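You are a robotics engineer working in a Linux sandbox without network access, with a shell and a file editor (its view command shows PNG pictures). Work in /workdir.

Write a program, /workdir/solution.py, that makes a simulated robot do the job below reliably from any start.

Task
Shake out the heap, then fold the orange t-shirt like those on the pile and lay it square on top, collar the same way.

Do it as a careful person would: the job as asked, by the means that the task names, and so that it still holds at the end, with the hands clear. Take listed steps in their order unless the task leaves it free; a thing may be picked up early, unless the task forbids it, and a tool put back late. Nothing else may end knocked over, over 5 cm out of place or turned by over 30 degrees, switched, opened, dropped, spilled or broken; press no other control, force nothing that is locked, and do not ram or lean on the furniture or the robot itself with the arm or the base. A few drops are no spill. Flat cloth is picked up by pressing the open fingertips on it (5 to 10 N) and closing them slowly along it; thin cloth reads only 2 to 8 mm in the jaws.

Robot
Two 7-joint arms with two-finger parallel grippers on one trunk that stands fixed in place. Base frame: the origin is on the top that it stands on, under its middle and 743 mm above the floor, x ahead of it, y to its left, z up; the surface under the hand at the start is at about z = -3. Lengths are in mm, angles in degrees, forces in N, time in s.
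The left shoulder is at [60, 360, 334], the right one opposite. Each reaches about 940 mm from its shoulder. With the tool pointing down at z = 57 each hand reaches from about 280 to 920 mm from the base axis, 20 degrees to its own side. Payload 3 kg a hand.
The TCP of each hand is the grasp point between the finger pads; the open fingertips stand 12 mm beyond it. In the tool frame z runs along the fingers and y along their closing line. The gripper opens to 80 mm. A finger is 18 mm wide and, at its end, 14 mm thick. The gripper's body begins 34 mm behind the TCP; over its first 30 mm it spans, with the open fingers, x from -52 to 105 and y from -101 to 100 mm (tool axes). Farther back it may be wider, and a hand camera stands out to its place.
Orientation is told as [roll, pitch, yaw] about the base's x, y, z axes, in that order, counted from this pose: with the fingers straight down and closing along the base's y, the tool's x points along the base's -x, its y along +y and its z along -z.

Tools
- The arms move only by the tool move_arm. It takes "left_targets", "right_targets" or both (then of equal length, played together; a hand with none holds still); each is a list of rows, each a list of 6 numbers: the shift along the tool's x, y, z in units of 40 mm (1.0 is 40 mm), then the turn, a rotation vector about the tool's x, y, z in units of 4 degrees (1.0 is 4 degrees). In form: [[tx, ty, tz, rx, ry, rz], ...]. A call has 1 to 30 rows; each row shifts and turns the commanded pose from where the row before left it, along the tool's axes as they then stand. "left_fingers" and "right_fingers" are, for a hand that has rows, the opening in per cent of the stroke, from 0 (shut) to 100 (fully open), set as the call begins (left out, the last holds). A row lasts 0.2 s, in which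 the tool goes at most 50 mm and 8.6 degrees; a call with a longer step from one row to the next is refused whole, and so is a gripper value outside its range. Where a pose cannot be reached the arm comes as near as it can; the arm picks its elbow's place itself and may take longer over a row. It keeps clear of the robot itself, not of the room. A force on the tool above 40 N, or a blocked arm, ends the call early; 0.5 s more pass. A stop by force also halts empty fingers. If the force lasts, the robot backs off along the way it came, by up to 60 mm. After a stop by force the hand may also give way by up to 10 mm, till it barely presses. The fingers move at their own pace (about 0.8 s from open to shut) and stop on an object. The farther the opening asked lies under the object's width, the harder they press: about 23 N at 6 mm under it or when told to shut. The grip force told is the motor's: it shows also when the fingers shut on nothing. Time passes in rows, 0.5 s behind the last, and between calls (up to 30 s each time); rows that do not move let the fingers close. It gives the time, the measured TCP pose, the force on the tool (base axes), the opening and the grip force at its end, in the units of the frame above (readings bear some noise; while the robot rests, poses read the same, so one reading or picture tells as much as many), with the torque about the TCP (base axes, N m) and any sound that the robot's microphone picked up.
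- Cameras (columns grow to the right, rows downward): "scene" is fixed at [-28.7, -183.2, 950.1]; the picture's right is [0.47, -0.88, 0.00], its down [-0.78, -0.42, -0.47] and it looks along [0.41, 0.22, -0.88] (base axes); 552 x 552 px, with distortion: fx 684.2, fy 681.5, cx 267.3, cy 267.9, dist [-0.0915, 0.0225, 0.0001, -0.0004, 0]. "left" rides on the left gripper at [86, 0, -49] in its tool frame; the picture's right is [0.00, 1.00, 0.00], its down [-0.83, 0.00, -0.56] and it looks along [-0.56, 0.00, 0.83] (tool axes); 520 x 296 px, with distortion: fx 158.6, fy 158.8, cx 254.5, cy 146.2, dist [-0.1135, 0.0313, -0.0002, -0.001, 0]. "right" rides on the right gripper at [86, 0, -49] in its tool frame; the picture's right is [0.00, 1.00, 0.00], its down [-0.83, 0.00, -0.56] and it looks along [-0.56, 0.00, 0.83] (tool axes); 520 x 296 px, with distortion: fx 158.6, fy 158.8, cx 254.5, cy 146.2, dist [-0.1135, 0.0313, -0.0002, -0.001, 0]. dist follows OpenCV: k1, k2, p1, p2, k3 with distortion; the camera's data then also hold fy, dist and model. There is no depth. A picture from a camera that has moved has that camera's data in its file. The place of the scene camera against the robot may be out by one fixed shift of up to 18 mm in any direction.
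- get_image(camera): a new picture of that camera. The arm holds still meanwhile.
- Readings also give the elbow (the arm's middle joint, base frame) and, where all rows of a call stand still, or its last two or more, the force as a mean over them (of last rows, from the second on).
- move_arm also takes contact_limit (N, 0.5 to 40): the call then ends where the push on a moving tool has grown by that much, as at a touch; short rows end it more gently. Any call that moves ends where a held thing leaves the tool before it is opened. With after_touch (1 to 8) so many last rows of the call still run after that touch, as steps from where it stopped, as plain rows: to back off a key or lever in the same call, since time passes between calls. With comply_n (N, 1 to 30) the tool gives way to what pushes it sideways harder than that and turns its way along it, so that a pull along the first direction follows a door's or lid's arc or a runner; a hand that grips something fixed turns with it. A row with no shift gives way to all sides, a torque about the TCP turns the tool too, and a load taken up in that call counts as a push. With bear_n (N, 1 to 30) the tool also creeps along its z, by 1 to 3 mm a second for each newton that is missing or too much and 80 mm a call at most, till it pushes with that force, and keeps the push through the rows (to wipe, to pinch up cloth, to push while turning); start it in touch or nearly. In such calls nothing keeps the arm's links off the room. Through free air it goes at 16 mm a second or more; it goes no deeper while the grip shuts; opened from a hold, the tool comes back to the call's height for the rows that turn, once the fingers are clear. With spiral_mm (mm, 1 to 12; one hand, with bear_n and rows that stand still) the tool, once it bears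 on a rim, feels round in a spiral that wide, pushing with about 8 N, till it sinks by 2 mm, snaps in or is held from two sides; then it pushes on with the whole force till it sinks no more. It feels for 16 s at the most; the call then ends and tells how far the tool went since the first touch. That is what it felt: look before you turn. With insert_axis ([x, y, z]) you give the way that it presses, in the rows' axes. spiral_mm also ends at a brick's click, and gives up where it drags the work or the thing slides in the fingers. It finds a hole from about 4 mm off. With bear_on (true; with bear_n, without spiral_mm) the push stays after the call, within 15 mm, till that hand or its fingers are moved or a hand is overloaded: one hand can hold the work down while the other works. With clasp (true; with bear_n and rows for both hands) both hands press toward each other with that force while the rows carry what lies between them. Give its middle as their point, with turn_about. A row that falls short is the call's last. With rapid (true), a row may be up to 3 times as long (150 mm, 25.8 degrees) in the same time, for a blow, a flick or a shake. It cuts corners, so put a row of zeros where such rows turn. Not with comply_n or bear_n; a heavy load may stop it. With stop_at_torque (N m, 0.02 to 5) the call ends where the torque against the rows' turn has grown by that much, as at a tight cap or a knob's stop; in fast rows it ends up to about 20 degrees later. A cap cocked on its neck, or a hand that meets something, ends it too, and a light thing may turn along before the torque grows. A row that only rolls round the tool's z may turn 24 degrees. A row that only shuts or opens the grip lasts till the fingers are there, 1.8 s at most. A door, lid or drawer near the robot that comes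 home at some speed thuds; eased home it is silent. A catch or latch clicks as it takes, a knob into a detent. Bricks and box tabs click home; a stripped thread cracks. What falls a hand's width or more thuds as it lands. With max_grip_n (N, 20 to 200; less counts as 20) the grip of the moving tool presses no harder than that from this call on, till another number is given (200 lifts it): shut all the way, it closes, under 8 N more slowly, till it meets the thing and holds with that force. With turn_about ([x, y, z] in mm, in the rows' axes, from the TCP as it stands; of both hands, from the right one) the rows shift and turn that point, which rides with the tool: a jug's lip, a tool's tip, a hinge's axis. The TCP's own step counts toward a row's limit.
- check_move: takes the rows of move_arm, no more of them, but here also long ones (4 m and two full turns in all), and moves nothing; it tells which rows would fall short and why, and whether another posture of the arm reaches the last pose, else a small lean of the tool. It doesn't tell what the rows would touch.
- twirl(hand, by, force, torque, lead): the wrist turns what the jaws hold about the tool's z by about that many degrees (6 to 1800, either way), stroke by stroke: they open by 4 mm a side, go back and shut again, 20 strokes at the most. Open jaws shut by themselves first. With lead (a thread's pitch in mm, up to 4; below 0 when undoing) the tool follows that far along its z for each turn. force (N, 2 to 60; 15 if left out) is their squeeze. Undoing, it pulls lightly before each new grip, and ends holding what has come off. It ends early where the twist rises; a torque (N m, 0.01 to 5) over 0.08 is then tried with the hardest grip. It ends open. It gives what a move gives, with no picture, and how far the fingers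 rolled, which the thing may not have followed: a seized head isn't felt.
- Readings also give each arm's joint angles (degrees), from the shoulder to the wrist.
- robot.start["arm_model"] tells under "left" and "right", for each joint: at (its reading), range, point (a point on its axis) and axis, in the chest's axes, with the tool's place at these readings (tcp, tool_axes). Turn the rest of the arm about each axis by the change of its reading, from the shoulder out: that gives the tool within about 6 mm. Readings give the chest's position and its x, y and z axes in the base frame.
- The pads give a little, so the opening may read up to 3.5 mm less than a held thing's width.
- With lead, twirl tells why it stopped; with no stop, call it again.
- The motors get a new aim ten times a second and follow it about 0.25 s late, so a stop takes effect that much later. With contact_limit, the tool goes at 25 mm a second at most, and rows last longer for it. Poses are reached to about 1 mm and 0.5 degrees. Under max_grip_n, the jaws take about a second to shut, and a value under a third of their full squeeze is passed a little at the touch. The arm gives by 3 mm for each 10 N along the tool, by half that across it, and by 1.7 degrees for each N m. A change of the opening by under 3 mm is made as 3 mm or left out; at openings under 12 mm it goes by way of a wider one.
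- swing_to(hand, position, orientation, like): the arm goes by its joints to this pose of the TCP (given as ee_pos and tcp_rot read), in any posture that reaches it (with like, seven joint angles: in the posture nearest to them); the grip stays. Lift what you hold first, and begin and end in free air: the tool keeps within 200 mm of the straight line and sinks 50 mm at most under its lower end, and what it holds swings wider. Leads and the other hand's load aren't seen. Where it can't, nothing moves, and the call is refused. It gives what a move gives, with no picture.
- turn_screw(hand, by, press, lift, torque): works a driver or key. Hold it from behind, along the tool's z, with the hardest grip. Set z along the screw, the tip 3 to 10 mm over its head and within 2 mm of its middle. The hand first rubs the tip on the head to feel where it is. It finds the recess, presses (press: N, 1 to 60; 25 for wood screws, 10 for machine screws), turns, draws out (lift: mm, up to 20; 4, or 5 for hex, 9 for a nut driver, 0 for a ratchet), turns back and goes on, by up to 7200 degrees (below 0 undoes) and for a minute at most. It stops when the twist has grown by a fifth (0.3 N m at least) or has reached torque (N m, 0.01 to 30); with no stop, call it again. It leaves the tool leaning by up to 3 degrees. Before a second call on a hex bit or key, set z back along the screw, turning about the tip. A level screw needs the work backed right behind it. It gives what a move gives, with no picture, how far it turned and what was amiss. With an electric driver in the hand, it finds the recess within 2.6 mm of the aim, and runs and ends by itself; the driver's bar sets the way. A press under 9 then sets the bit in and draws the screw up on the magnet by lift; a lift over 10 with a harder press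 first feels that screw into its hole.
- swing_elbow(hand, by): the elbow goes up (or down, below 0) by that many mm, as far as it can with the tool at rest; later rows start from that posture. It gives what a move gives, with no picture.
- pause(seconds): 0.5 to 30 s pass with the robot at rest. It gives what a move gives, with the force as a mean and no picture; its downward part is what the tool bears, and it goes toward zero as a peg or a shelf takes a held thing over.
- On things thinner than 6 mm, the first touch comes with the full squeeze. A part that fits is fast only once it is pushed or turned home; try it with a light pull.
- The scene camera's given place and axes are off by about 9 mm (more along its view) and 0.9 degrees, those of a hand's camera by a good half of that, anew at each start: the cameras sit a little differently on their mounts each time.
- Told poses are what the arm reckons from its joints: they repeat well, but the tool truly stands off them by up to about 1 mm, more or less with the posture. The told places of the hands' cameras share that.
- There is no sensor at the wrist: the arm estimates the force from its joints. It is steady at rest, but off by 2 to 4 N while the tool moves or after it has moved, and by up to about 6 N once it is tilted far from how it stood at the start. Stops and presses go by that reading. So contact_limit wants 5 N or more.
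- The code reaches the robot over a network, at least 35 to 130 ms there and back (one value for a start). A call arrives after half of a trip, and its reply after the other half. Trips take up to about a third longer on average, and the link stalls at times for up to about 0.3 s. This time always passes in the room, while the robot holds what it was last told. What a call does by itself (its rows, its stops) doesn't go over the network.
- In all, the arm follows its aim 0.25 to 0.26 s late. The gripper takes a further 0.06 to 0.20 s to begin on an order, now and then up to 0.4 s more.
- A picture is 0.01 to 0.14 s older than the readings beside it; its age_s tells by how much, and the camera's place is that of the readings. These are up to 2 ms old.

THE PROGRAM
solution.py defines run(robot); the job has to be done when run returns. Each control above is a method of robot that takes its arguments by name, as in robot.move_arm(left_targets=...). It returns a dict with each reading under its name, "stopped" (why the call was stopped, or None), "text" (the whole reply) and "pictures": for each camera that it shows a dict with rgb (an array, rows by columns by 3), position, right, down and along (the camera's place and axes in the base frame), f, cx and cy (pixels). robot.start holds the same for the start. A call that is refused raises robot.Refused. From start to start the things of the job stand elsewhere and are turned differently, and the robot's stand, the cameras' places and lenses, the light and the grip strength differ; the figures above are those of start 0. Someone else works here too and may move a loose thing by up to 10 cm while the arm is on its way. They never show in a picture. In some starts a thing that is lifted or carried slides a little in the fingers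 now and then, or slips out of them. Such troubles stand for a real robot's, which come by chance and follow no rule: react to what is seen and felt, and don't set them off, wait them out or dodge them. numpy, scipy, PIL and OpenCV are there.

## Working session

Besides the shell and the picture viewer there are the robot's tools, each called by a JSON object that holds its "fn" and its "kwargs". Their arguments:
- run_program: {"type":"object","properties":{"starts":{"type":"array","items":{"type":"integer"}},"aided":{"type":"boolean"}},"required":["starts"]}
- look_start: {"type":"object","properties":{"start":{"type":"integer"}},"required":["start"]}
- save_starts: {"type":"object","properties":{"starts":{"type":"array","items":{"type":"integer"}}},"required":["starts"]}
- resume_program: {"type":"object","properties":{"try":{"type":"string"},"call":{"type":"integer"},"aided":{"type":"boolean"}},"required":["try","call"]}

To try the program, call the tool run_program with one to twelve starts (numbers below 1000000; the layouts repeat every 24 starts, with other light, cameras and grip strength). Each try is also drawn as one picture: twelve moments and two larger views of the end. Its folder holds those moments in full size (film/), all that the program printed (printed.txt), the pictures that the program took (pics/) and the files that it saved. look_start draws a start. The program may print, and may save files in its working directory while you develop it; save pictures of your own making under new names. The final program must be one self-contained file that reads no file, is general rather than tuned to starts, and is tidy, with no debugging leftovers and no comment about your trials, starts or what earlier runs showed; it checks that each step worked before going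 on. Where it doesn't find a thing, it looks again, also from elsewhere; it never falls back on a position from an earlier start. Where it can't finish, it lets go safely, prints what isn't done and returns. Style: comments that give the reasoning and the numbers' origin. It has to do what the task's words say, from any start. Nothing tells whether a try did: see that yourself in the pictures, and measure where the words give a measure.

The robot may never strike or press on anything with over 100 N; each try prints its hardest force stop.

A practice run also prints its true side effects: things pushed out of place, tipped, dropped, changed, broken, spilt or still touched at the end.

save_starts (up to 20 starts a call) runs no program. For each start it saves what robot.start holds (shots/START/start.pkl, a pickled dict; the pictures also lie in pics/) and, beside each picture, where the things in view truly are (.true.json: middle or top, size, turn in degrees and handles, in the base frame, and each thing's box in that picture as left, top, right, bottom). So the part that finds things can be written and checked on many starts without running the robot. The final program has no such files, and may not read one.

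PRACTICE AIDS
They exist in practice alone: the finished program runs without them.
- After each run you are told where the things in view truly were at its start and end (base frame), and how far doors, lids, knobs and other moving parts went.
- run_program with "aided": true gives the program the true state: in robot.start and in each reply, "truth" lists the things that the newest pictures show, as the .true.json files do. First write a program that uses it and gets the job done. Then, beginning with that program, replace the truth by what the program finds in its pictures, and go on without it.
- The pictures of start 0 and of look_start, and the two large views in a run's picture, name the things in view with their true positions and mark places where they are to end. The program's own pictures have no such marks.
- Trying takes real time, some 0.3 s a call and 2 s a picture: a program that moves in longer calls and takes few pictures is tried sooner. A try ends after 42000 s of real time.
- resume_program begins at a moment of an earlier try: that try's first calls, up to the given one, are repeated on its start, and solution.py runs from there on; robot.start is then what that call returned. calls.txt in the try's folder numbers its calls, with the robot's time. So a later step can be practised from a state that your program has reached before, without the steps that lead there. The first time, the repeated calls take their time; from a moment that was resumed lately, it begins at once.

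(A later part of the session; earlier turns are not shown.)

```bash
cd /workdir && cat src/40_plan.py
```

```text
# ---------------------------------------------------------------- where there is room

# Plans count heights from the table. A "hold" is a pair of poses, left and right of a heading;
# a "place" is a frame as [x, y, angle]; a "merit" is the least room that is left, in mm.
AMPLE = 30                        # more room than this is no better
OVERHANG = 35                     # so much cloth may hang over the table's edge
FINGER_ROOM = 32                  # open fingers need flat table this far round the TCP
ON_TABLE = FINGERTIP + 2          # the TCP's height in a pinch
STEP_OFF = 25                     # opening fingers step ahead, or the rear one pushes the cloth back
ROBOT_FEET = (box(-100, 135, 275, 445), box(-100, 135, -445, -275), 52 * heading(np.arange(0, 360, 30)))
FOOT_PLATES = (box(-110, 160, 260, 460), box(-110, 160, -460, -260))      # thin: cloth may lie on them


def hold(points, z, angle, tilt=0):
    """Poses for two hands at points to the left and right of a heading, closing along it.

    The cameras point away from each other. A positive tilt points the fingertips ahead.
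    """
    sides = np.array([1, -1])
    z, angle, tilt = (np.asarray(v, float)[..., None] for v in (z, angle, tilt))
    span = norm(np.diff(points, axis=-2))
    # Hands that are close lean apart, to make room for the wrists.
    return pose(points, z, angle - 90 * sides, np.interp(span, (0, 1, 180, 250), (0, -9, -9, 0)), tilt * sides)


def pinch_at(left, right):
    """A series of one hold, on the table, closing across the line between its points."""
    points = np.array([left, right], float)
    return hold(points, ON_TABLE, angle_of(points[0] - points[1]) - 90)[None]


def abreast(middle, angle, span):
    half = left_of(heading(angle)) * np.asarray(span)[..., None] / 2
    return np.stack([middle + half, middle - half], -2)


def manned(holds):
    """The ways for each choice of hands that could go through a series of holds.

    Holds whose two points coincide are for one hand.
    """
    count = 1 if np.allclose(holds[..., 0, :2], holds[..., 1, :2]) else 2
    for hands in (HANDS, HANDS[::-1]):
        ways = [(hand, leaned(hand, unwound(hand, holds[..., side, :]))) for side, hand in enumerate(hands)]
        yield from map(dict, itertools.combinations(ways, count))


def in_places(local, places):
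    """Points or poses of a local frame in the base frame, for each place of that frame."""
    places = places.reshape(places.shape[:-1] + (1,) * (local.ndim - 1) + (3,))
    ahead = heading(places[..., 2])
    xy = places[..., :2] + local[..., :1] * ahead + local[..., 1:2] * left_of(ahead)
    if local.shape[-1] == 2:
        return xy
    return pose(xy, local[..., 2], local[..., 3] + places[..., 2], local[..., 4], local[..., 5])


def probes_of(outline):
    edge = outline_points(outline, 30)
    return np.vstack([outline, edge, (edge[::2] + edge.mean(0)) / 2])


def best_places(rate, fresh):
    """Search about the given places for the best ones at each heading; gives their merits too."""
    dice = np.random.default_rng(0)
    places, merits = np.zeros((0, 3)), np.zeros(0)
    for spread in (30, 15, 8, 0):
        places, merits = np.vstack([places, fresh]), np.append(merits, rate(fresh))
        order, sector = np.argsort(-merits), places[:, 2] % 360 // 10
        keep = np.concatenate([order[sector[order] == k][:6] for k in range(36)])
        keep = keep[merits[keep] > merits.max() - 70]
        places, merits = places[keep], merits[keep]
        fresh = dice.choice(places, 600) + spread * dice.normal(size=(600, 3)) * [1, 1, 0.3]
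    return places, merits


class Room:
    """Where on the table cloth can lie and be pinched."""

    def __init__(self, table, pile):
        grid = self.grid = Grid(table.origin, 790, 8)
        on_table = depth_in_box(table.to_local(grid.xy), TABLE_SIZE)
        from_robot = -grid.depth_in(grid.fill(*ROBOT_FEET))
        from_things = np.minimum(from_robot, -grid.depth_in(grid.fill(pile.to_base(PILE_OUTLINE))))
        self.pile, self.from_robot = pile, from_robot
        self.for_cloth = np.float32(np.minimum(on_table + OVERHANG, from_things))
        self.for_packet = np.minimum(on_table + OVERHANG, from_robot)
        self.for_fingers = np.min([on_table, from_things, -grid.depth_in(grid.fill(*FOOT_PLATES))], 0) - FINGER_ROOM
        ahead = self.for_fingers - norm(grid.xy - (400, 0)) / 2
        self.middle = grid.xy[np.unravel_index(ahead.argmax(), grid.shape)]

    def floor(self, xy):
        return PILE_HEIGHT * (depth_in_box(self.pile.to_local(xy), PILE_SIZE) > -15)

    def over_pile(self, poses, height=PILE_HEIGHT):
        """How far a hand's body keeps from the pile. Heights are better known, so they count more."""
        corners = underside(poses)
        beside = -depth_in_box(self.pile.to_local(corners[..., :2]), PILE_SIZE) - 30
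        return np.maximum(beside, 4 * (corners[..., 2] - height - 2)).min(-1)

    def margin(self, ways):
        return np.min([margin(ways), *(self.over_pile(way).min(-1) for way in ways.values())], axis=0)

    def lying(self, outline, places):
        return self.grid.sample(self.for_cloth, in_places(probes_of(outline), places)).min(-1)

    def holding(self, holds, places):
        holds = in_places(holds, places)
        reach = np.max([self.margin(ways) for ways in manned(holds)], axis=0)
        return np.minimum(self.grid.sample(self.for_fingers, holds[..., 0, :, :2]).min(-1), reach)

    def places(self, outline, later):
        """The best places to lay an outline in; later(places) rates what is to be done there."""
        grid, angles, rooms = self.grid, np.arange(0, 360, 10), []
        for angle in angles:
            cells = np.int32(np.round(Frame((0, 0), angle).to_base(probes_of(outline)) / grid.cell))
            kernel = np.zeros((2 * abs(cells).max() + 1,) * 2, np.uint8)
            kernel[tuple(cells.T + abs(cells).max())] = 1
            rooms.append(cv2.erode(self.for_cloth, kernel, borderValue=-999))
        turn, row, column = np.nonzero(rooms > np.minimum(np.max(rooms) - 50, 0))
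        roomy = np.random.default_rng(0).permutation(np.column_stack([grid.xy[row, column], angles[turn]]))

        def rate(places):
            merits = np.minimum([self.lying(outline, places), later(places)], AMPLE)
            return 0.8 * merits.min(0) + 0.2 * merits.max(0)

        return best_places(rate, roomy[:1500])


# ---------------------------------------------------------------- plans for shaking out

DRAG = 40                         # hanging cloth is dragged so far as it is laid, to draw it out
HANGING = 6                       # the pose of a lay's way at which the cloth hangs free
DIAGONAL = 545                    # from a grip at a cuff to the hem's far corner


def lay_plans(room, points, angle, middle, length, width, places, merits):
    """Scored ways that take the cloth up at one or two points, let it hang and lay it down.

    A place is where the hands let go, a width apart, and the heading on which they get there.
    """
    start = points.mean(0)
    hang = places[:, :2] - (length + DRAG) * heading(places[:, 2])
    # It is first peeled up toward its own middle, so that it isn't dragged over anything.
    carried = np.array([0, 0, 0, 0.25, 0.5, 0.75, 1, 1, 1, 1, 1, 1, 1])
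    laid = np.array([0, 0.5, 0.85, 1, 1 + STEP_OFF / (length + DRAG)])
    xy = (start + middle) / 2 + carried[:, None] * (hang - (start + middle) / 2)[:, None]
    xy[:, :2] = start
    xy[:, -5:] += laid[:, None] * (places[:, :2] - hang)[:, None]
    top = length + PILE_HEIGHT + 25
    z = [ON_TABLE, 55, *top * np.array([0.55, 0.8, 0.95, 1, 1, 1]), *np.interp(laid, (0, 1), (length + 15, 28))]
    spans = np.where(np.arange(len(z)) <= HANGING, norm(points[0] - points[-1]), width)
    plans = []
    for turn in ((places[:, 2] - angle) % 360 - extra for extra in (0, 360)):
        angles = angle + carried * turn[:, None]
        for ways in manned(hold(abreast(xy, angles, spans), z, angles)):
            at_pinch = room.margin({hand: way[0, :1] for hand, way in ways.items()})
            if at_pinch > -20:
                reach = room.margin({hand: way[:, 2:] for hand, way in ways.items()})
                scores = np.minimum(merits, 2 * reach - 10) + min(at_pinch, 10) - abs(turn) / 20
                plans += [(scores[k], {hand: way[k] for hand, way in ways.items()})
                          for k in np.argsort(-scores)[:3] if reach[k] > -15]
    return plans


def plans_by_tip(room, cloth, tips):
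    """Hung from one point, the shirt is drawn into a strip whose far end is a corner."""
    places = room.places(box(-DIAGONAL, 20, -100, 100), lambda places: np.min(
        [room.holding(pinch_at((0, 0), (-490, y)), places) for y in (-70, 70)], axis=0))
    for tip in tips:
        yield [(score - abs(askew) / 2, ways) for askew in (0, -45, 45, 90) for score, ways in
               lay_plans(room, cloth.inside(tip, 16)[None], angle_of(tip - cloth.middle) + 90 + askew,
                         cloth.middle, DIAGONAL - 15, 0, *places)]


def plans_by_ends(room, cloth):
    """Drawn taut between two corners, the shirt hangs flat but for one fold."""
    points = np.array([cloth.inside(end, 14) for end in cloth.ends()])
    # The other corners then lie about 330 behind the hands and 120 to 160 from the middle.
    half = np.array([[10, 290], [-150, 270], [-340, 165]])
    next_grips = [((0, 260), (-315, 120)), ((0, -260), (-315, -120)), ((-325, 160), (-325, -160))]
    places = room.places(np.vstack([half, half[::-1] * MIRROR]), lambda places: np.min(
        [room.holding(pinch_at(*pair), places) for pair in next_grips], axis=0))
    return [plan for pair in (points, points[::-1]) for plan in
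            lay_plans(room, pair, angle_of(pair[0] - pair[1]) - 90, cloth.middle, 320, DIAGONAL, *places)]


# Corners with the direction in which they jut out, and pairs of them that the whole shirt can
# hang from, with a cost: from the shoulders, the sleeves tend to flop over.
CORNERS = {"hem": (HEM, heading(140)), "cuff": (CUFF, heading(80)), "shoulder": (SHOULDER_SEAM - (-4, 14), heading(20))}
EDGES = ((("hem", -1), ("hem", 1), 0), (("shoulder", 1), ("shoulder", -1), 15),
         (("hem", 1), ("cuff", 1), 10), (("cuff", -1), ("hem", -1), 10))


def plans_by_edge(room, cloth, lie):
    """Hung from both ends of an edge, the shirt comes to lie flat; it is to lie on its front."""
    def later(places):
        sides = np.minimum(side_fold_merits(room, places), AMPLE)
        again = room.holding(pinch_at(HEM - (-18, 18), (HEM - (-18, 18)) * MIRROR), places)
        return np.maximum(sides.max(0) + np.clip(sides.min(0), -80, 0) / 8, np.minimum(again, 0) - 30)

    frames, merits = room.places(FLAT.outline, later)
    front_up = cloth.shows_print() == (lie.past_fold(PRINT) < 0)
    plans = []
    for *ends, cost in EDGES:
        corners, outward = np.stack([np.array(CORNERS[name]) * (1, side) for name, side in ends], 1)
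        grips = corners - 24 * outward
        if ((lie.overlap(grips) > -15) & (abs(lie.past_fold(grips)) > 25)).any():
            continue          # a pinch there would catch another part of the shirt as well
        points = np.array([cloth.inside(cloth.corner(corner, unit(corner - grip)) + grip - corner, 14)
                           for corner, grip in zip(lie.place(corners), lie.place(grips))])
        for flips in (False, True):
            pair, lying = (points[::-1], grips[::-1] * MIRROR) if flips else (points, grips)
            turn = angle_of(lying[0] - lying[1]) - 90
            length = ((lying[0] - FLAT.outline) @ heading(turn)).max()
            places = np.column_stack([in_places(lying.mean(0), frames), frames[:, 2] + turn])
            plans += [(score - cost - 50 * (flips != front_up), ways) for score, ways in
                      lay_plans(room, pair, angle_of(pair[0] - pair[1]) - 90, cloth.middle, length,
                                norm(grips[0] - grips[1]) + 20, places, merits)]
    return plans


# ---------------------------------------------------------------- plans for folding

SIDE_GRIPS = np.array([[22, HEM[1]], [340, 255]])     # the hem's corner and the cuff
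SIDE_BITE, END_BITE = 24, 30      # the inner finger comes down so far in from the cloth's edge
BESIDE = 10                       # and the outer one so far beside it


def fold_holds(edges, crease, angle, bite, drop):
    """Holds that take two points of the cloth's edge over a crease, toward a heading."""
    ahead = heading(angle)
    edges = edges[np.argsort(-edges @ left_of(ahead))]
    radius = (crease - edges) @ ahead - bite / 4
    swung = np.array([0, 0, 0.85, 1.15, 1.85, 2, 2])[:, None]
    along = np.maximum(swung * radius, bite)
    along[0] = (bite - BESIDE) / 2
    along[-1] += STEP_OFF
    # Tilted ahead, the outer finger reaches the table beside the cloth and gets under its edge.
    holds = hold(edges + along[..., None] * ahead, FINGERTIP + drop, angle, [5, 5, 0, -5, -15, -15, -15])
    # The path is lower than a circle, so that the flap stays slack and doesn't lift the rest.
    holds[..., 2] += 0.8 * (1 - abs(swung - 1)) * (radius - bite / 2)
    holds[0, :, 2] = ON_TABLE + 2
    return holds


def side_fold(side, cloth, frame, bite):
    edges = np.array([cloth.edge_from(frame, (x, 0), (0, side)) for x in SIDE_GRIPS[:, 0]])
    return fold_holds(edges, (0, side * CREASE), -90 * side, bite, 13)


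def end_fold(cloth, frame, bite):
    """The collar's half goes over the rest; the crease takes up about 12 mm of it."""
    beside_neck = [cloth.edge_from(frame, (385, 0), (0, side)) - (0, 20 * side) for side in (1, -1)]
    edges = np.array([cloth.edge_from(frame, point, (1, 0)) for point in beside_neck])
    return fold_holds(edges, (frame.to_local(cloth.edge)[:, 0].max() - PILE_SIZE[0] - 12, 0), 180, bite, 20)


def side_fold_merits(room, places):
    folds = (fold_holds(SIDE_GRIPS * (1, side), (0, side * CREASE), -90 * side, SIDE_BITE, 13) for side in (1, -1))
    return np.array([room.holding(holds[[0, 2, -1]], places) for holds in folds])


def slide_plans(room, frame, outline, press, later, lead=None):
    """Scored ways that press on the cloth and slide it, to where later(places) is good enough.

    Cloth that reaches far from the fingers can only be pulled, in the direction lead.
    """
    here, shares = frame.place, np.linspace(0, 1, 5)[:, None]

    def paths(places):
        return here + shares * (places - here)[:, None]

    def rate(places):
        merits = [later(places), room.lying(outline, paths(places)[:, 2:]).min(-1) + 15,
                  room.holding(press, places), np.full(len(places), AMPLE)]
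        moves = frame.to_local(in_places(outline, places)) - outline
        if lead is not None:
            merits.append((moves @ lead - 0.7 * abs(moves @ left_of(lead))).min(-1) + AMPLE)
        return np.min(merits, axis=0) - norm(moves).mean(-1) / 12

    spreads = np.repeat([[30, 30, 8], [90, 90, 25], [200, 200, 90]], 500, axis=0)
    places, merits = best_places(rate, here + spreads * np.random.default_rng(0).normal(size=spreads.shape))
    plans = []
    for ways in manned(in_places(press[0], paths(places))):
        scores = merits + 2 * np.minimum(room.margin(ways), 0)
        plans += [(scores[k], {hand: way[k] for hand, way in ways.items()}) for k in np.argsort(-scores)[:3]]
    return plans


# ---------------------------------------------------------------- plans for stacking

# The folded shirt, the "packet", is always held at its folded edge, where no layer can escape.
PACKET_THICKNESS = 16
ON_PILE = PILE_HEIGHT + FINGERTIP + 14        # the TCP's height as it lets go over the pile
OVER_PILE = 5                     # the pose of a carry's way at which the packet hangs by the pile
AXLE = 195                        # a dragged packet follows like a trailer with its axle so far back


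def folded_edge(ys, inward):
    return np.array([[inward - PILE_SIZE[0] / 2, y] for y in ys])


def misplacement(packet, pile):
    """How far the packet's worst edge lies from the pile's."""
    return abs(pile.to_local(packet.to_base(PACKET.outline)) - PACKET.outline).max()


def eased(room, course, numbers, wanted):
    """A scored plan whose hands lean so that the arms keep a wanted margin all along.

    course(numbers) gives the ways and the costs of their numbers; each number is given as
    (first guess, least, most).
    """
    guess, least, most = np.reshape(numbers, (-1, 3)).T
    first, _ = course(guess)
    leans = np.array([(leaned(hand, way) - way)[:, 4:] for hand, way in first.items()])

    def leaning(values):
        ways, costs = course(values[:len(guess)])
        tilts = values[len(guess):].reshape(leans.shape)
        ways = {hand: way + np.pad(tilt, ((0, 0), (4, 0))) for (hand, way), tilt in zip(ways.items(), tilts)}
        # A pinch needs both fingertips down, so its tilt is dear.
        return ways, [costs, tilts / 16, np.diff(tilts, axis=1) / 16, tilts[:, 0, 1] * 2]

    def shortfalls(values):
        ways, costs = leaning(values)
        ways = {hand: ndimage.zoom(way, ((3 * len(way) - 2) / len(way), 1), order=1, mode="nearest")
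                for hand, way in ways.items()}
        rooms = clearances({hand: ways.get(hand, PARKED[hand][None]) for hand in HANDS})
        for hand, way in ways.items():
            rooms += [wanted + room.over_pile(way, PILE_HEIGHT + PACKET_THICKNESS),
                      wanted + 4 * (underside(way)[..., 2].min(-1) - PACKET_THICKNESS)]
            if len(ways) == 2 and SIDE[hand] * room.pile.origin[1] < 0:       # this arm passes before the mast
                rooms.append(8 * (SIDE[hand] * bearing(hand, elbow_and_wrist(hand, way)[1]) + 102))
        return np.concatenate([np.ravel(c) for c in costs] + [np.minimum(r - wanted, 0).ravel() / 2 for r in rooms])

    fit = optimize.least_squares(shortfalls, np.append(guess, leans), max_nfev=25, ftol=1e-3,
                                 jac=lambda values: optimize.approx_fprime(values, shortfalls, 0.3),
                                 x_scale=np.append(most - least, 90 + 0 * leans),
                                 bounds=(np.append(least, 0 * leans - 80), np.append(most, 0 * leans + 80)))
    log('eased', round(-norm(fit.fun)), fit.x[:len(guess)], list(first), fit.nfev, margin(leaning(fit.x)[0]))
    return -norm(fit.fun), leaning(fit.x)[0]


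def carry_course(room, packet, hands, turned, quitter, numbers):
    """Two hands hang the packet from its corners and lay it on the pile, collar first.

    Where an arm can't follow, it may be laid short, on an arc, to be dragged on afterwards, and
    the quitter may let go at some height. A turned hand has its camera toward the other hand.
    """
    *detour, swerve, lift, short, bend, height = numbers
    arc = short / 160 * np.degrees(bend / 100)
    axle = AXLE - PILE_SIZE[0] / 2
    goal = room.pile.moved((axle, 0) + short * heading(arc / 2), arc).moved((-axle, 0))
    length, half = PILE_SIZE[0] - END_BITE / 2, CREASE - 18
    top = length + PILE_HEIGHT + 45
    turn = wrap(goal.angle - packet.angle)
    middles = np.vstack([packet.to_base(folded_edge([0], x)) for x in ((END_BITE - BESIDE) / 2, END_BITE, 140, 160)]
                        + [goal.to_base(folded_edge([0], x)) for x in
                           (PILE_SIZE[0] + 40, 152, 0.75 * height + 10, END_BITE / 2, END_BITE / 2 - STEP_OFF)])
    middles = np.insert(middles, 4, middles[3:5].mean(0) + detour, axis=0)
    angles = packet.angle + 180 + np.array([0] * 4 + [turn / 2 + swerve] + [turn] * 5)
    floor = room.floor(middles[1])
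    z = [floor + ON_TABLE + 6, floor + 42, floor + 0.75 * length + 12, top, top + lift, top + lift / 2,
         PILE_HEIGHT + 150, PILE_HEIGHT + height, ON_PILE, ON_PILE]
    holds = hold(abreast(middles, angles, 2 * half), z, angles, [-5, -5, 0, 0, 0, 0, 0, -5, -15, -15])
    ways = {}
    for hand, way, about in zip(hands, np.swapaxes(holds, 0, 1), turned):
        if hand == quitter:
            way[-2:] = raised(way[-3], 90)
        ways[hand] = unwound(hand, way * [1, 1, 1, 1, -1, -1] + [0, 0, 0, 180, 0, 0] if about else way)
    # The hanging packet has to pass the mast and the arms' feet, and to find room where it lands.
    sides = abreast(middles[3:7], angles[3:7], PILE_SIZE[1])
    swept = ndimage.zoom(sides, (4, 2, 1), order=1, mode="nearest").reshape(-1, 2)
    rooms = room.grid.sample(room.from_robot, swept) - 15, room.grid.sample(room.for_packet, goal.to_base(PACKET.edge[::3]))
    return ways, np.concatenate([np.minimum(np.concatenate(rooms), 0) / 5, np.array([*detour, 2 * swerve, lift]) / 60,
                                 [short / 8, bend / 25, (height - 50) / 8]])


def carry_plans(room, packet):
    """Scored ways for the carry, from the plainest on; each takes some seconds to work out."""
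    far_hand = max(HANDS, key=lambda hand: norm(room.pile.origin - SHOULDER[hand][:2]))
    numbers = [(0, -300, 300), (0, -300, 300), (0, -80, 80), (10, 0, 200), (1, 0, 260), (0, -100, 100), (55, 50, 100)]
    for quitter, turned, hands in itertools.product((None, far_hand), ((0, 0), (0, 1), (1, 0)), (HANDS, HANDS[::-1])):
        course = functools.partial(carry_course, room, packet, hands, turned, quitter)
        ways, _ = course(np.array(numbers)[:, 0])
        crossed = (ways["left"] - ways["right"])[[0, OVER_PILE], 1].min() < -60
        if not crossed and margin({hand: leaned(hand, way[:1]) for hand, way in ways.items()}) > -25:
            score, ways = eased(room, course, numbers, 15)
            yield score - 8 * bool(quitter), ways


def drag_plans(room, packet):
    """One hand drags the packet onto the pile by the middle of its folded edge."""
    start, end = (frame.to_base(folded_edge([0], END_BITE / 2))[0] for frame in (packet, room.pile))
    if (start - end) @ packet.x < 10:
        return []
    distance, shares = norm(end - start), np.linspace(0, 1, 9)[:, None]

    def path(bow):
        return start + shares * (end - start) + bow * np.sin(np.pi * shares) * left_of(end - start)

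    def askew(bow):
        angle = packet.angle
        for step in np.diff(path(bow), axis=0):
            angle -= np.degrees(step @ left_of(heading(angle)) / AXLE)
        return abs(wrap(angle - room.pile.angle))

    bow = min(np.linspace(-0.3, 0.3, 31), key=askew)
    if askew(bow) > 12 or (start - end) @ room.pile.x < 0.6 * distance:
        return []
    # Held lower, the drooping corners would catch on the pile's edge and push it along.
    from_ends = np.minimum(shares, 1 - shares)[:, 0] * distance
    heights = ON_PILE + np.where(shares[:, 0] < 0.5, min(distance / 3, 38), np.minimum(0.8 * from_ends, 38))
    xy = np.vstack([packet.to_base(folded_edge([0], (END_BITE - BESIDE) / 2)), packet.to_base(folded_edge([0], END_BITE)),
                    path(bow), end - STEP_OFF * room.pile.x])
    z = [room.floor(start) + ON_TABLE + 6, room.floor(start) + 36, *heights, ON_PILE]
    angles = packet.angle + 180 + np.array([0, 0, *shares[:, 0], 1]) * wrap(room.pile.angle - packet.angle)
    holds = hold(abreast(xy, angles, 0), z, angles, [-5, -5] + [0] * 8 + [-10, -10])
    options = [{hand: unwound(hand, holds[:, side])} for hand in HANDS for side in (0, 1)]
    return [eased(room, lambda _, ways=ways: (ways, []), [], 15) for ways in options if margin(ways) > -150]
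```

```bash
cd /workdir && cat src/50_job.py
```

```text
# ---------------------------------------------------------------- the job

SURVEY = ((430, 250, 450, 34), (350, 180, 450, 60), (540, 330, 400, 15))      # x, |y|, z, pitch
LEVEL = np.array([1, 1, 0, 0, 0, 0])          # keeps the level part of a change of pose
NEAT, SQUARE = 22, 16             # flaw allowed in an outline, and between the edges on the pile


def part(ways, poses):
    return {hand: way[poses] for hand, way in ways.items()}


class Job:
    def __init__(self, robot):
        self.robot, self.arms = robot, Arms(robot)
        self.table_z, self.touches = 0.0, []
        self.cameras = self.table = self.room = self.views = self.last_seen = None
        self.allowance = 0        # grows with each fresh beginning, so that the job comes to an end

    # -------- looking

    def picture(self, hand):
        return self.robot.get_image(camera=hand)["pictures"][hand]

    def view(self, goals):
        self.arms.travel(goals)
        self.arms.stay(goals, STROKE)
        return [View(self.picture(hand), self.cameras[hand]) for hand in goals]

    def survey(self):
        """Look all round for the table, the pile and the shirt; from elsewhere if one is missed."""
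        for ahead, up in ((0, 0), (60, 90), (-50, -50)):
            pictures = {hand: [] for hand in HANDS}
            for x, y, z, pitch in SURVEY:
                self.arms.travel({hand: pose((x + ahead, y * SIDE[hand]), z + up, 0, pitch) for hand in HANDS})
                self.arms.stay(HANDS, STROKE)
                for hand in HANDS:
                    pictures[hand].append(self.picture(hand))
            self.cameras = {hand: HandCamera(pictures[hand]) for hand in HANDS}
            views = [View(picture, self.cameras[hand]) for hand in HANDS for picture in pictures[hand]]
            self.table = find_table(views)
            pile = find_pile(views, self.table, self.table_z)
            if pile := find_print(self.view_closely(pile.origin), self.table_z + PILE_HEIGHT, pile, 110):
                self.room = Room(self.table, pile)
                if cloth := find_cloth(views[::len(SURVEY)], self.table, self.table_z, pile):
                    self.last_seen = cloth.middle
                    return
        raise Trouble("the shirt or the pile can't be found")

    def view_widely(self, spot):
        """Views from both hands side by side, as nearly over a spot as they get."""
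        for share in np.linspace(1, 0.1, 10):
            x, y = (400, 0) + share * (spot + (65, 0) - (400, 0))
            goals = {hand: pose((x, y + 140 * SIDE[hand]), 430, 0, 20)[None] for hand in HANDS}
            if x > 150 and margin(goals) > 20:
                with contextlib.suppress(Trouble):
                    return self.view(goals)
        raise Trouble("the hands can't get over the table")

    def view_closely(self, spot):
        """The view from one hand's camera straight over a spot, clear of the fingers."""
        options = [{hand: unwound(hand, pose(spot + 68 * heading(yaw), z, yaw, 17))}
                   for z in (280, 380) for yaw in range(0, 360, 30) for hand in HANDS
                   if spot[0] > 60 or SIDE[hand] * spot[1] >= 0]
        for goals in sorted(options, key=lambda goals: -min(margin(goals), 40))[:8]:
            with contextlib.suppress(Trouble):
                return self.view(goals)
        raise Trouble("no hand can get over that spot")

    def check_pile(self, views, least_shift):
        """Follow the pile if someone has moved it."""
        pile = find_print(views, self.table_z + PILE_HEIGHT, self.room.pile, 110)
        log('pile', pile and self.room.pile.offset_of(pile))
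        if pile and misplacement(pile, self.room.pile) > least_shift:
            self.room = Room(self.table, pile)

    def look(self, spot, closely=False):
        """See the whole shirt, which should be about a spot."""
        self.views = []
        for _ in range(3):
            self.views += self.view_closely(spot) if closely else self.view_widely(spot)
            self.check_pile(self.views, 30)
            cloth = find_cloth(self.views, self.table, self.table_z, self.room.pile)
            if not cloth:
                self.survey()
                spot, self.views = self.last_seen, []
            elif len(unseen := cloth.cut_off()) > 3:
                spot = unseen.mean(0)
            else:
                break
        if not cloth:
            raise Trouble("the shirt can't be found")
        self.last_seen = cloth.middle
        return cloth

    def see(self, shape, guess):
        """Check that the shirt has a shape, and find its frame."""
        cloth = self.look(guess.to_base(shape.middle), closely=shape is PACKET)
        frame = shape.fit(cloth, guess)
        log('SEE', guess.offset_of(frame), 'flaw', shape.flaw(cloth, frame))
        if shape is not FLAT and shape.flaw(cloth, frame) > NEAT + 15 + self.allowance:
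            raise Trouble("a fold came out untidy")
        return cloth, frame

    # -------- handling cloth

    def get_ready(self, plans, least_score=-100):
        """Bring the hands over the start of the best plan that the arms can carry through."""
        for score, ways in sorted(plans, key=lambda plan: -plan[0])[:12]:
            ways = {hand: raised(way, self.table_z) for hand, way in ways.items()}
            with contextlib.suppress(Trouble):
                if score > least_score:
                    self.arms.travel({hand: raised(way[0], 110) for hand, way in ways.items()})
                    if self.arms.can_follow(ways):
                        log('READY', round(score), list(ways))
                        return ways

    def press(self, ways, opening, thickness):
        """Lower the open fingertips at the ways' first poses till they press on the cloth."""
        self.arms.follow({hand: raised(way[0], thickness) for hand, way in ways.items()}, GENTLE, opening)
        self.arms.touch({hand: raised(way[0], self.table_z - 2 - way[0, 2]) for hand, way in ways.items()})
        self.touches += [self.arms.pose(hand)[2] for hand in ways]
        self.table_z = min(min(self.touches) - FINGERTIP - 1, 0)

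    def pinch(self, ways, opening, thickness):
        """Close the pressing fingers, drawing a little toward the ways' second poses."""
        arms = self.arms
        self.press(ways, opening, thickness)
        try:
            arms.follow({hand: arms.pose(hand) + (way[1] - way[0]) * LEVEL / 2 for hand, way in ways.items()},
                        30, 0, max_grip_n=20)
        except Trouble:       # a finger that chatters on bare wood stops the call, and the hand eases off
            arms.stay(ways, 0)
        if max(map(arms.opening, ways)) > 4:
            arms.stay(ways)
        return min(map(arms.opening, ways)) > EMPTY_JAWS

    def bear(self, ways, speeds, **options):
        """Move with the cloth and check that it is still held."""
        self.arms.follow(ways, speeds, **options)
        if min(map(self.arms.opening, ways)) < EMPTY_JAWS:
            raise Trouble("the cloth slipped from a hand")

    def release(self, ways, opening):
        """Open the fingers on the step to the ways' last poses, and rise."""
        self.arms.follow({hand: [raised(way[-2:].mean(0), 3), raised(way[-1], 6)] for hand, way in ways.items()},
                         (30, 60), opening)
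        self.arms.rise(ways, 150)

    def let_go(self):
        """Put whatever hangs from the hands down on the free table, open them and lift them clear."""
        arms = self.arms
        holding = {hand: arms.pose(hand) for hand in HANDS if EMPTY_JAWS < arms.opening(hand) < 20}
        with contextlib.suppress(Trouble):
            if any(at[2] > 150 for at in holding.values()):
                arms.travel(holding)
                shift = pose(self.room.middle, 0, 0) - np.mean(list(holding.values()), axis=0) * LEVEL
                arms.follow({hand: [at + shift, raised(at + shift, 90 - at[2])] for hand, at in holding.items()}, CALM)
        with contextlib.suppress(Trouble):
            arms.stay(HANDS, STROKE / 2)
        arms.rise(HANDS, 180)

    def slide(self, frame, shape, press, later, lead=None):
        """Slide the cloth under the fingertips to where there is room; gives its new frame."""
        plans = slide_plans(self.room, frame, shape.outline, press, later, lead)
        ways = self.get_ready(plans)
        if not ways:
            raise Trouble("there is no room to work on the shirt")
        self.press(ways, STROKE, 26)
        self.arms.follow({hand: raised(way, self.arms.pose(hand)[2] - way[0, 2] - 0.7) for hand, way in ways.items()}, GENTLE)
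        self.arms.rise(ways, 150)
        start, end = (Frame(at[:2], at[3]) for at in next(iter(ways.values()))[[0, -1]])
        log('SLID', frame.offset_of(end.moved(*start.offset_of(frame))))
        return end.moved(*start.offset_of(frame))

    # -------- shaking out

    def stretch(self, ways):
        """Part the hands toward the ways' second poses till the cloth is taut; gives the ways so wide."""
        apart = {hand: unit((ways[hand] - ways[OTHER[hand]]) * LEVEL) for hand in HANDS}
        spare = (ways["left"][1] - ways["left"][0]) @ apart["left"][0]
        while spare > 2:
            spare -= min(spare, 8)
            self.bear({hand: ways[hand][1] - spare * apart[hand][1] for hand in HANDS}, BRISK)
            if -np.mean([self.arms.force(hand) @ apart[hand][1, :3] for hand in HANDS]) > 2.8:
                spare += 6
                break
        return {hand: ways[hand] - max(spare, 0) * apart[hand] for hand in HANDS}

    def shake_and_lay(self, ways, opening):
        if not self.pinch(ways, opening, 12):
            raise Trouble("a pinch caught no cloth")
        self.bear(part(ways, slice(1, HANGING + 1)), (CALM, *[BRISK] * (HANGING - 1)))
        ways = part(ways, slice(HANGING, None))
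        ways = part(self.stretch(ways) if len(ways) == 2 else ways, slice(1, None))
        hanging, laid = np.mean([way[[0, -1], :2] for way in ways.values()], axis=0)
        flick = pose(50 * unit(laid - hanging), -30, 0)
        self.bear({hand: [way[0] + k * flick for k in (1, 0, 1, 0, 1, 0, 0, 0)] for hand, way in ways.items()},
                  2 * BRISK, rapid=True)
        self.bear(part(ways, slice(1, -1)), (CALM, BRISK, BRISK, CALM))
        self.release(ways, 40)
        self.last_seen = 0.45 * hanging + 0.55 * laid

    def choices(self, cloth, lie, held):
        """Lists of plans, each with the fingers' opening, the most promising first."""
        if lie and lie.misfit(cloth) < 22:
            yield plans_by_edge(self.room, cloth, lie), 40
        if len(held) == 1 and norm(np.subtract(*cloth.ends())) > 480:
            yield plans_by_ends(self.room, cloth), 50
        tips = sorted(cloth.tips(), key=lambda tip: any(norm(tip - point) < 150 for point in held))
        for plans in plans_by_tip(self.room, cloth, [*tips, cloth.middle + 1]):
            yield plans, 60

    def shake_out(self):
        """Hang, shake and lay the shirt till it lies flat on its front; gives its frame."""
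        held, nearly_flat = [], 0
        for _ in range(ROUNDS):
            cloth = self.look(self.last_seen)
            lie = fit_lie(cloth) if cloth.area > 0.5 * FLAT.area else None
            if cloth.area > 0.8 * FLAT.area:
                frame = FLAT.fit(cloth, lie.frame)
                log('FLAT', cloth.shows_print(), 'flaw', FLAT.flaw(cloth, frame), side_fold_merits(self.room, frame.place))
                if (FLAT.flaw(cloth, frame) < NEAT + 4 * nearly_flat and not cloth.shows_print()
                        and side_fold_merits(self.room, frame.place).max() > -10):
                    return frame
                nearly_flat += 1
            if lie: log('LIE', lie.numbers, lie.misfit(cloth), cloth.area, cloth.shows_print())
            for plans, opening in self.choices(cloth, lie, held):
                log('PLANS', opening, np.sort([p[0] for p in plans])[::-1][:6])
                if ways := self.get_ready(plans):
                    break
            else:
                raise Trouble("the shirt lies out of reach")
            try:
                self.shake_and_lay(ways, opening)
                held = [way[-1, :2] for way in ways.values()]
            except Trouble as trouble:
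                print(f"Taking the shirt up again: {trouble}")
                self.let_go()
                held = []
        raise Trouble("the shirt would not lie flat")

    # -------- folding

    def fold(self, shape, frame, holds_for, bite, press, lead=None):
        """Make one fold, first sliding the shirt if the arms lack room; gives its frame."""
        for _ in range(4):
            cloth, frame = self.see(shape, frame)
            holds = holds_for(cloth, frame, bite)
            plans = [(self.room.margin(ways), ways) for ways in manned(in_places(holds, frame.place))]
            log('FOLD', frame.place, self.room.holding(holds, frame.place), [p[0] for p in plans])
            ways = self.room.holding(holds, frame.place) > -14 and self.get_ready(plans, -14)
            if not ways:
                frame = self.slide(frame, shape, press, functools.partial(self.room.holding, holds[[0, 2, -1]]), lead)
            elif self.pinch(ways, bite + BESIDE, 8):
                self.bear(part(ways, slice(1, -1)), CALM)
                self.release(ways, 24)
                return frame
            else:
                self.let_go()
                bite += 5
        raise Trouble("a fold could not be made")

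    def fold_up(self, frame):
        """Fold both sides in and the collar's half over them; gives the packet's frame."""
        first = (1, -1)[side_fold_merits(self.room, frame.place).argmax()]
        for shape, side, far_edge in ((FLAT, first, HEM[1]), (ONE_SIDE_IN[first], -first, CREASE)):
            y = side * (57 - far_edge)
            frame = self.fold(shape, frame, functools.partial(side_fold, side), SIDE_BITE,
                              pinch_at((380, y), (60, y)), np.array([0, -side]))
        frame = self.fold(STRIP, frame, end_fold, END_BITE, pinch_at((390, 0), (70, 0)))
        cloth, frame = self.see(PACKET, frame.moved((NECK[0] - 1.5 * PILE_SIZE[0], 0), 180))
        edge = np.mean([cloth.edge_from(frame, (0, y), (-1, 0)) for y in (-80, 0, 80)], axis=0)
        return frame.moved(edge + (PILE_SIZE[0] / 2, 0))

    # -------- stacking

    def carry(self, packet):
        """Carry the packet to the pile with both hands; gives its new frame, or None if they can't."""
        poorer = []
        for plan in carry_plans(self.room, packet):
            if ways := self.get_ready([plan], -15):
                break
            poorer.append(plan)
        else:
            ways = self.get_ready(poorer, -70)
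        if not ways:
            return None
        if not self.pinch(ways, END_BITE + BESIDE, 20):
            self.let_go()
            return packet
        self.bear(part(ways, slice(1, OVER_PILE + 1)), CALM)
        pile = self.room.pile
        self.check_pile([View(self.picture(hand), self.cameras[hand]) for hand in HANDS], 20)
        moved = self.room.pile.moved(*pile.offset_of(Frame((0, 0), 0)))
        ways = {hand: in_places(way, np.append(moved.origin, wrap(moved.angle))) for hand, way in ways.items()}
        self.bear(part(ways, slice(OVER_PILE + 1, -2)), GENTLE)
        halfway, low = np.mean([way[[-4, -3], :2] for way in ways.values()], axis=0)
        for hand in [hand for hand, way in ways.items() if way[-1, 2] > way[-3, 2]]:
            self.arms.stay([hand], 36)
            self.arms.rise([hand], ways.pop(hand)[-1, 2])
        self.arms.follow(part(ways, -2), GENTLE)
        self.release(ways, 32)
        return Frame(halfway, angle_of(halfway - low)).moved((-30, 0))

    def drag(self, packet):
        """Drag the packet onto the pile; gives its new frame, or None if it doesn't lie right for that."""
        ways = self.get_ready(drag_plans(self.room, packet), -70)
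        if not ways:
            return None
        if not self.pinch(ways, END_BITE + BESIDE, 20):
            self.let_go()
            return packet
        self.arms.follow(part(ways, slice(1, -1)), GENTLE)
        self.release(ways, 32)
        return self.room.pile

    def line_up(self, packet):
        """Slide the packet before the pile's collar, or else turn it like the pile where both hands reach."""
        before = self.room.pile.moved((PILE_SIZE[0] + 40, 0))

        def later(places):
            corners = before.to_local(in_places(PACKET.outline, places))
            reach = np.minimum(self.room.holding(pinch_at(*folded_edge((85, -85), 10)), places), AMPLE)
            return np.maximum(AMPLE - norm(corners - PACKET.outline).mean(-1) / 3,
                              reach - 50 - abs(wrap(places[:, 2] - before.angle)) / 3)

        return self.slide(packet, PACKET, pinch_at((-10, 0), (-10, 0)), later)

    def stack(self, packet):
        """Bring the packet square onto the pile. On the pile's own colour, only its print shows where it is."""
        def seen_print(views, guess):
            z = self.table_z + PACKET_THICKNESS + self.room.floor(guess.to_base((-40, 0)))
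            return find_print(views, z, guess, 50)

        printed = seen_print(self.views, packet)
        if not printed:
            raise Trouble("the folded shirt doesn't show its front")
        offset = printed.offset_of(packet)
        log('PRINT', offset)
        for _ in range(5):
            if self.room.floor(packet.to_base(PACKET.outline)).any():
                guess = self.drag(packet) or self.carry(packet)
            else:
                self.check_pile(self.view_closely(self.room.pile.origin), 0)
                guess = self.carry(packet) or self.drag(packet) or self.line_up(packet)
            if not guess:
                break
            self.views = self.view_closely(guess.origin)
            printed = seen_print(self.views, guess) or seen_print(self.view_closely(guess.to_base((-90, 0))), guess)
            dump(self)
            if not printed:
                raise Trouble("the folded shirt came undone")
            packet = printed.moved(*offset)
            log('STACK', guess.offset_of(packet), self.room.pile.offset_of(packet), misplacement(packet, self.room.pile))
            if misplacement(packet, self.room.pile) < SQUARE:
                break
        return misplacement(packet, self.room.pile)

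    def work(self):
        self.survey()
        for self.allowance in ALLOWANCES:
            try:
                off = self.stack(self.fold_up(self.shake_out()))
            except Trouble as trouble:
                print(f"Beginning anew: {trouble}")
                self.let_go()
            else:
                if off > 25:
                    raise Trouble(f"the folded shirt lies {off:.0f} mm off the pile's edges")
                return
        raise Trouble("the shirt is not folded and on the pile")


ROUNDS, ALLOWANCES = 8, (0,)


def run(robot):
    job = Job(robot)
    try:
        job.work()
        print("The shirt is folded and lies on the pile.")
    except Trouble as trouble:
        job.let_go()
        print(f"Not done: {trouble}")
```

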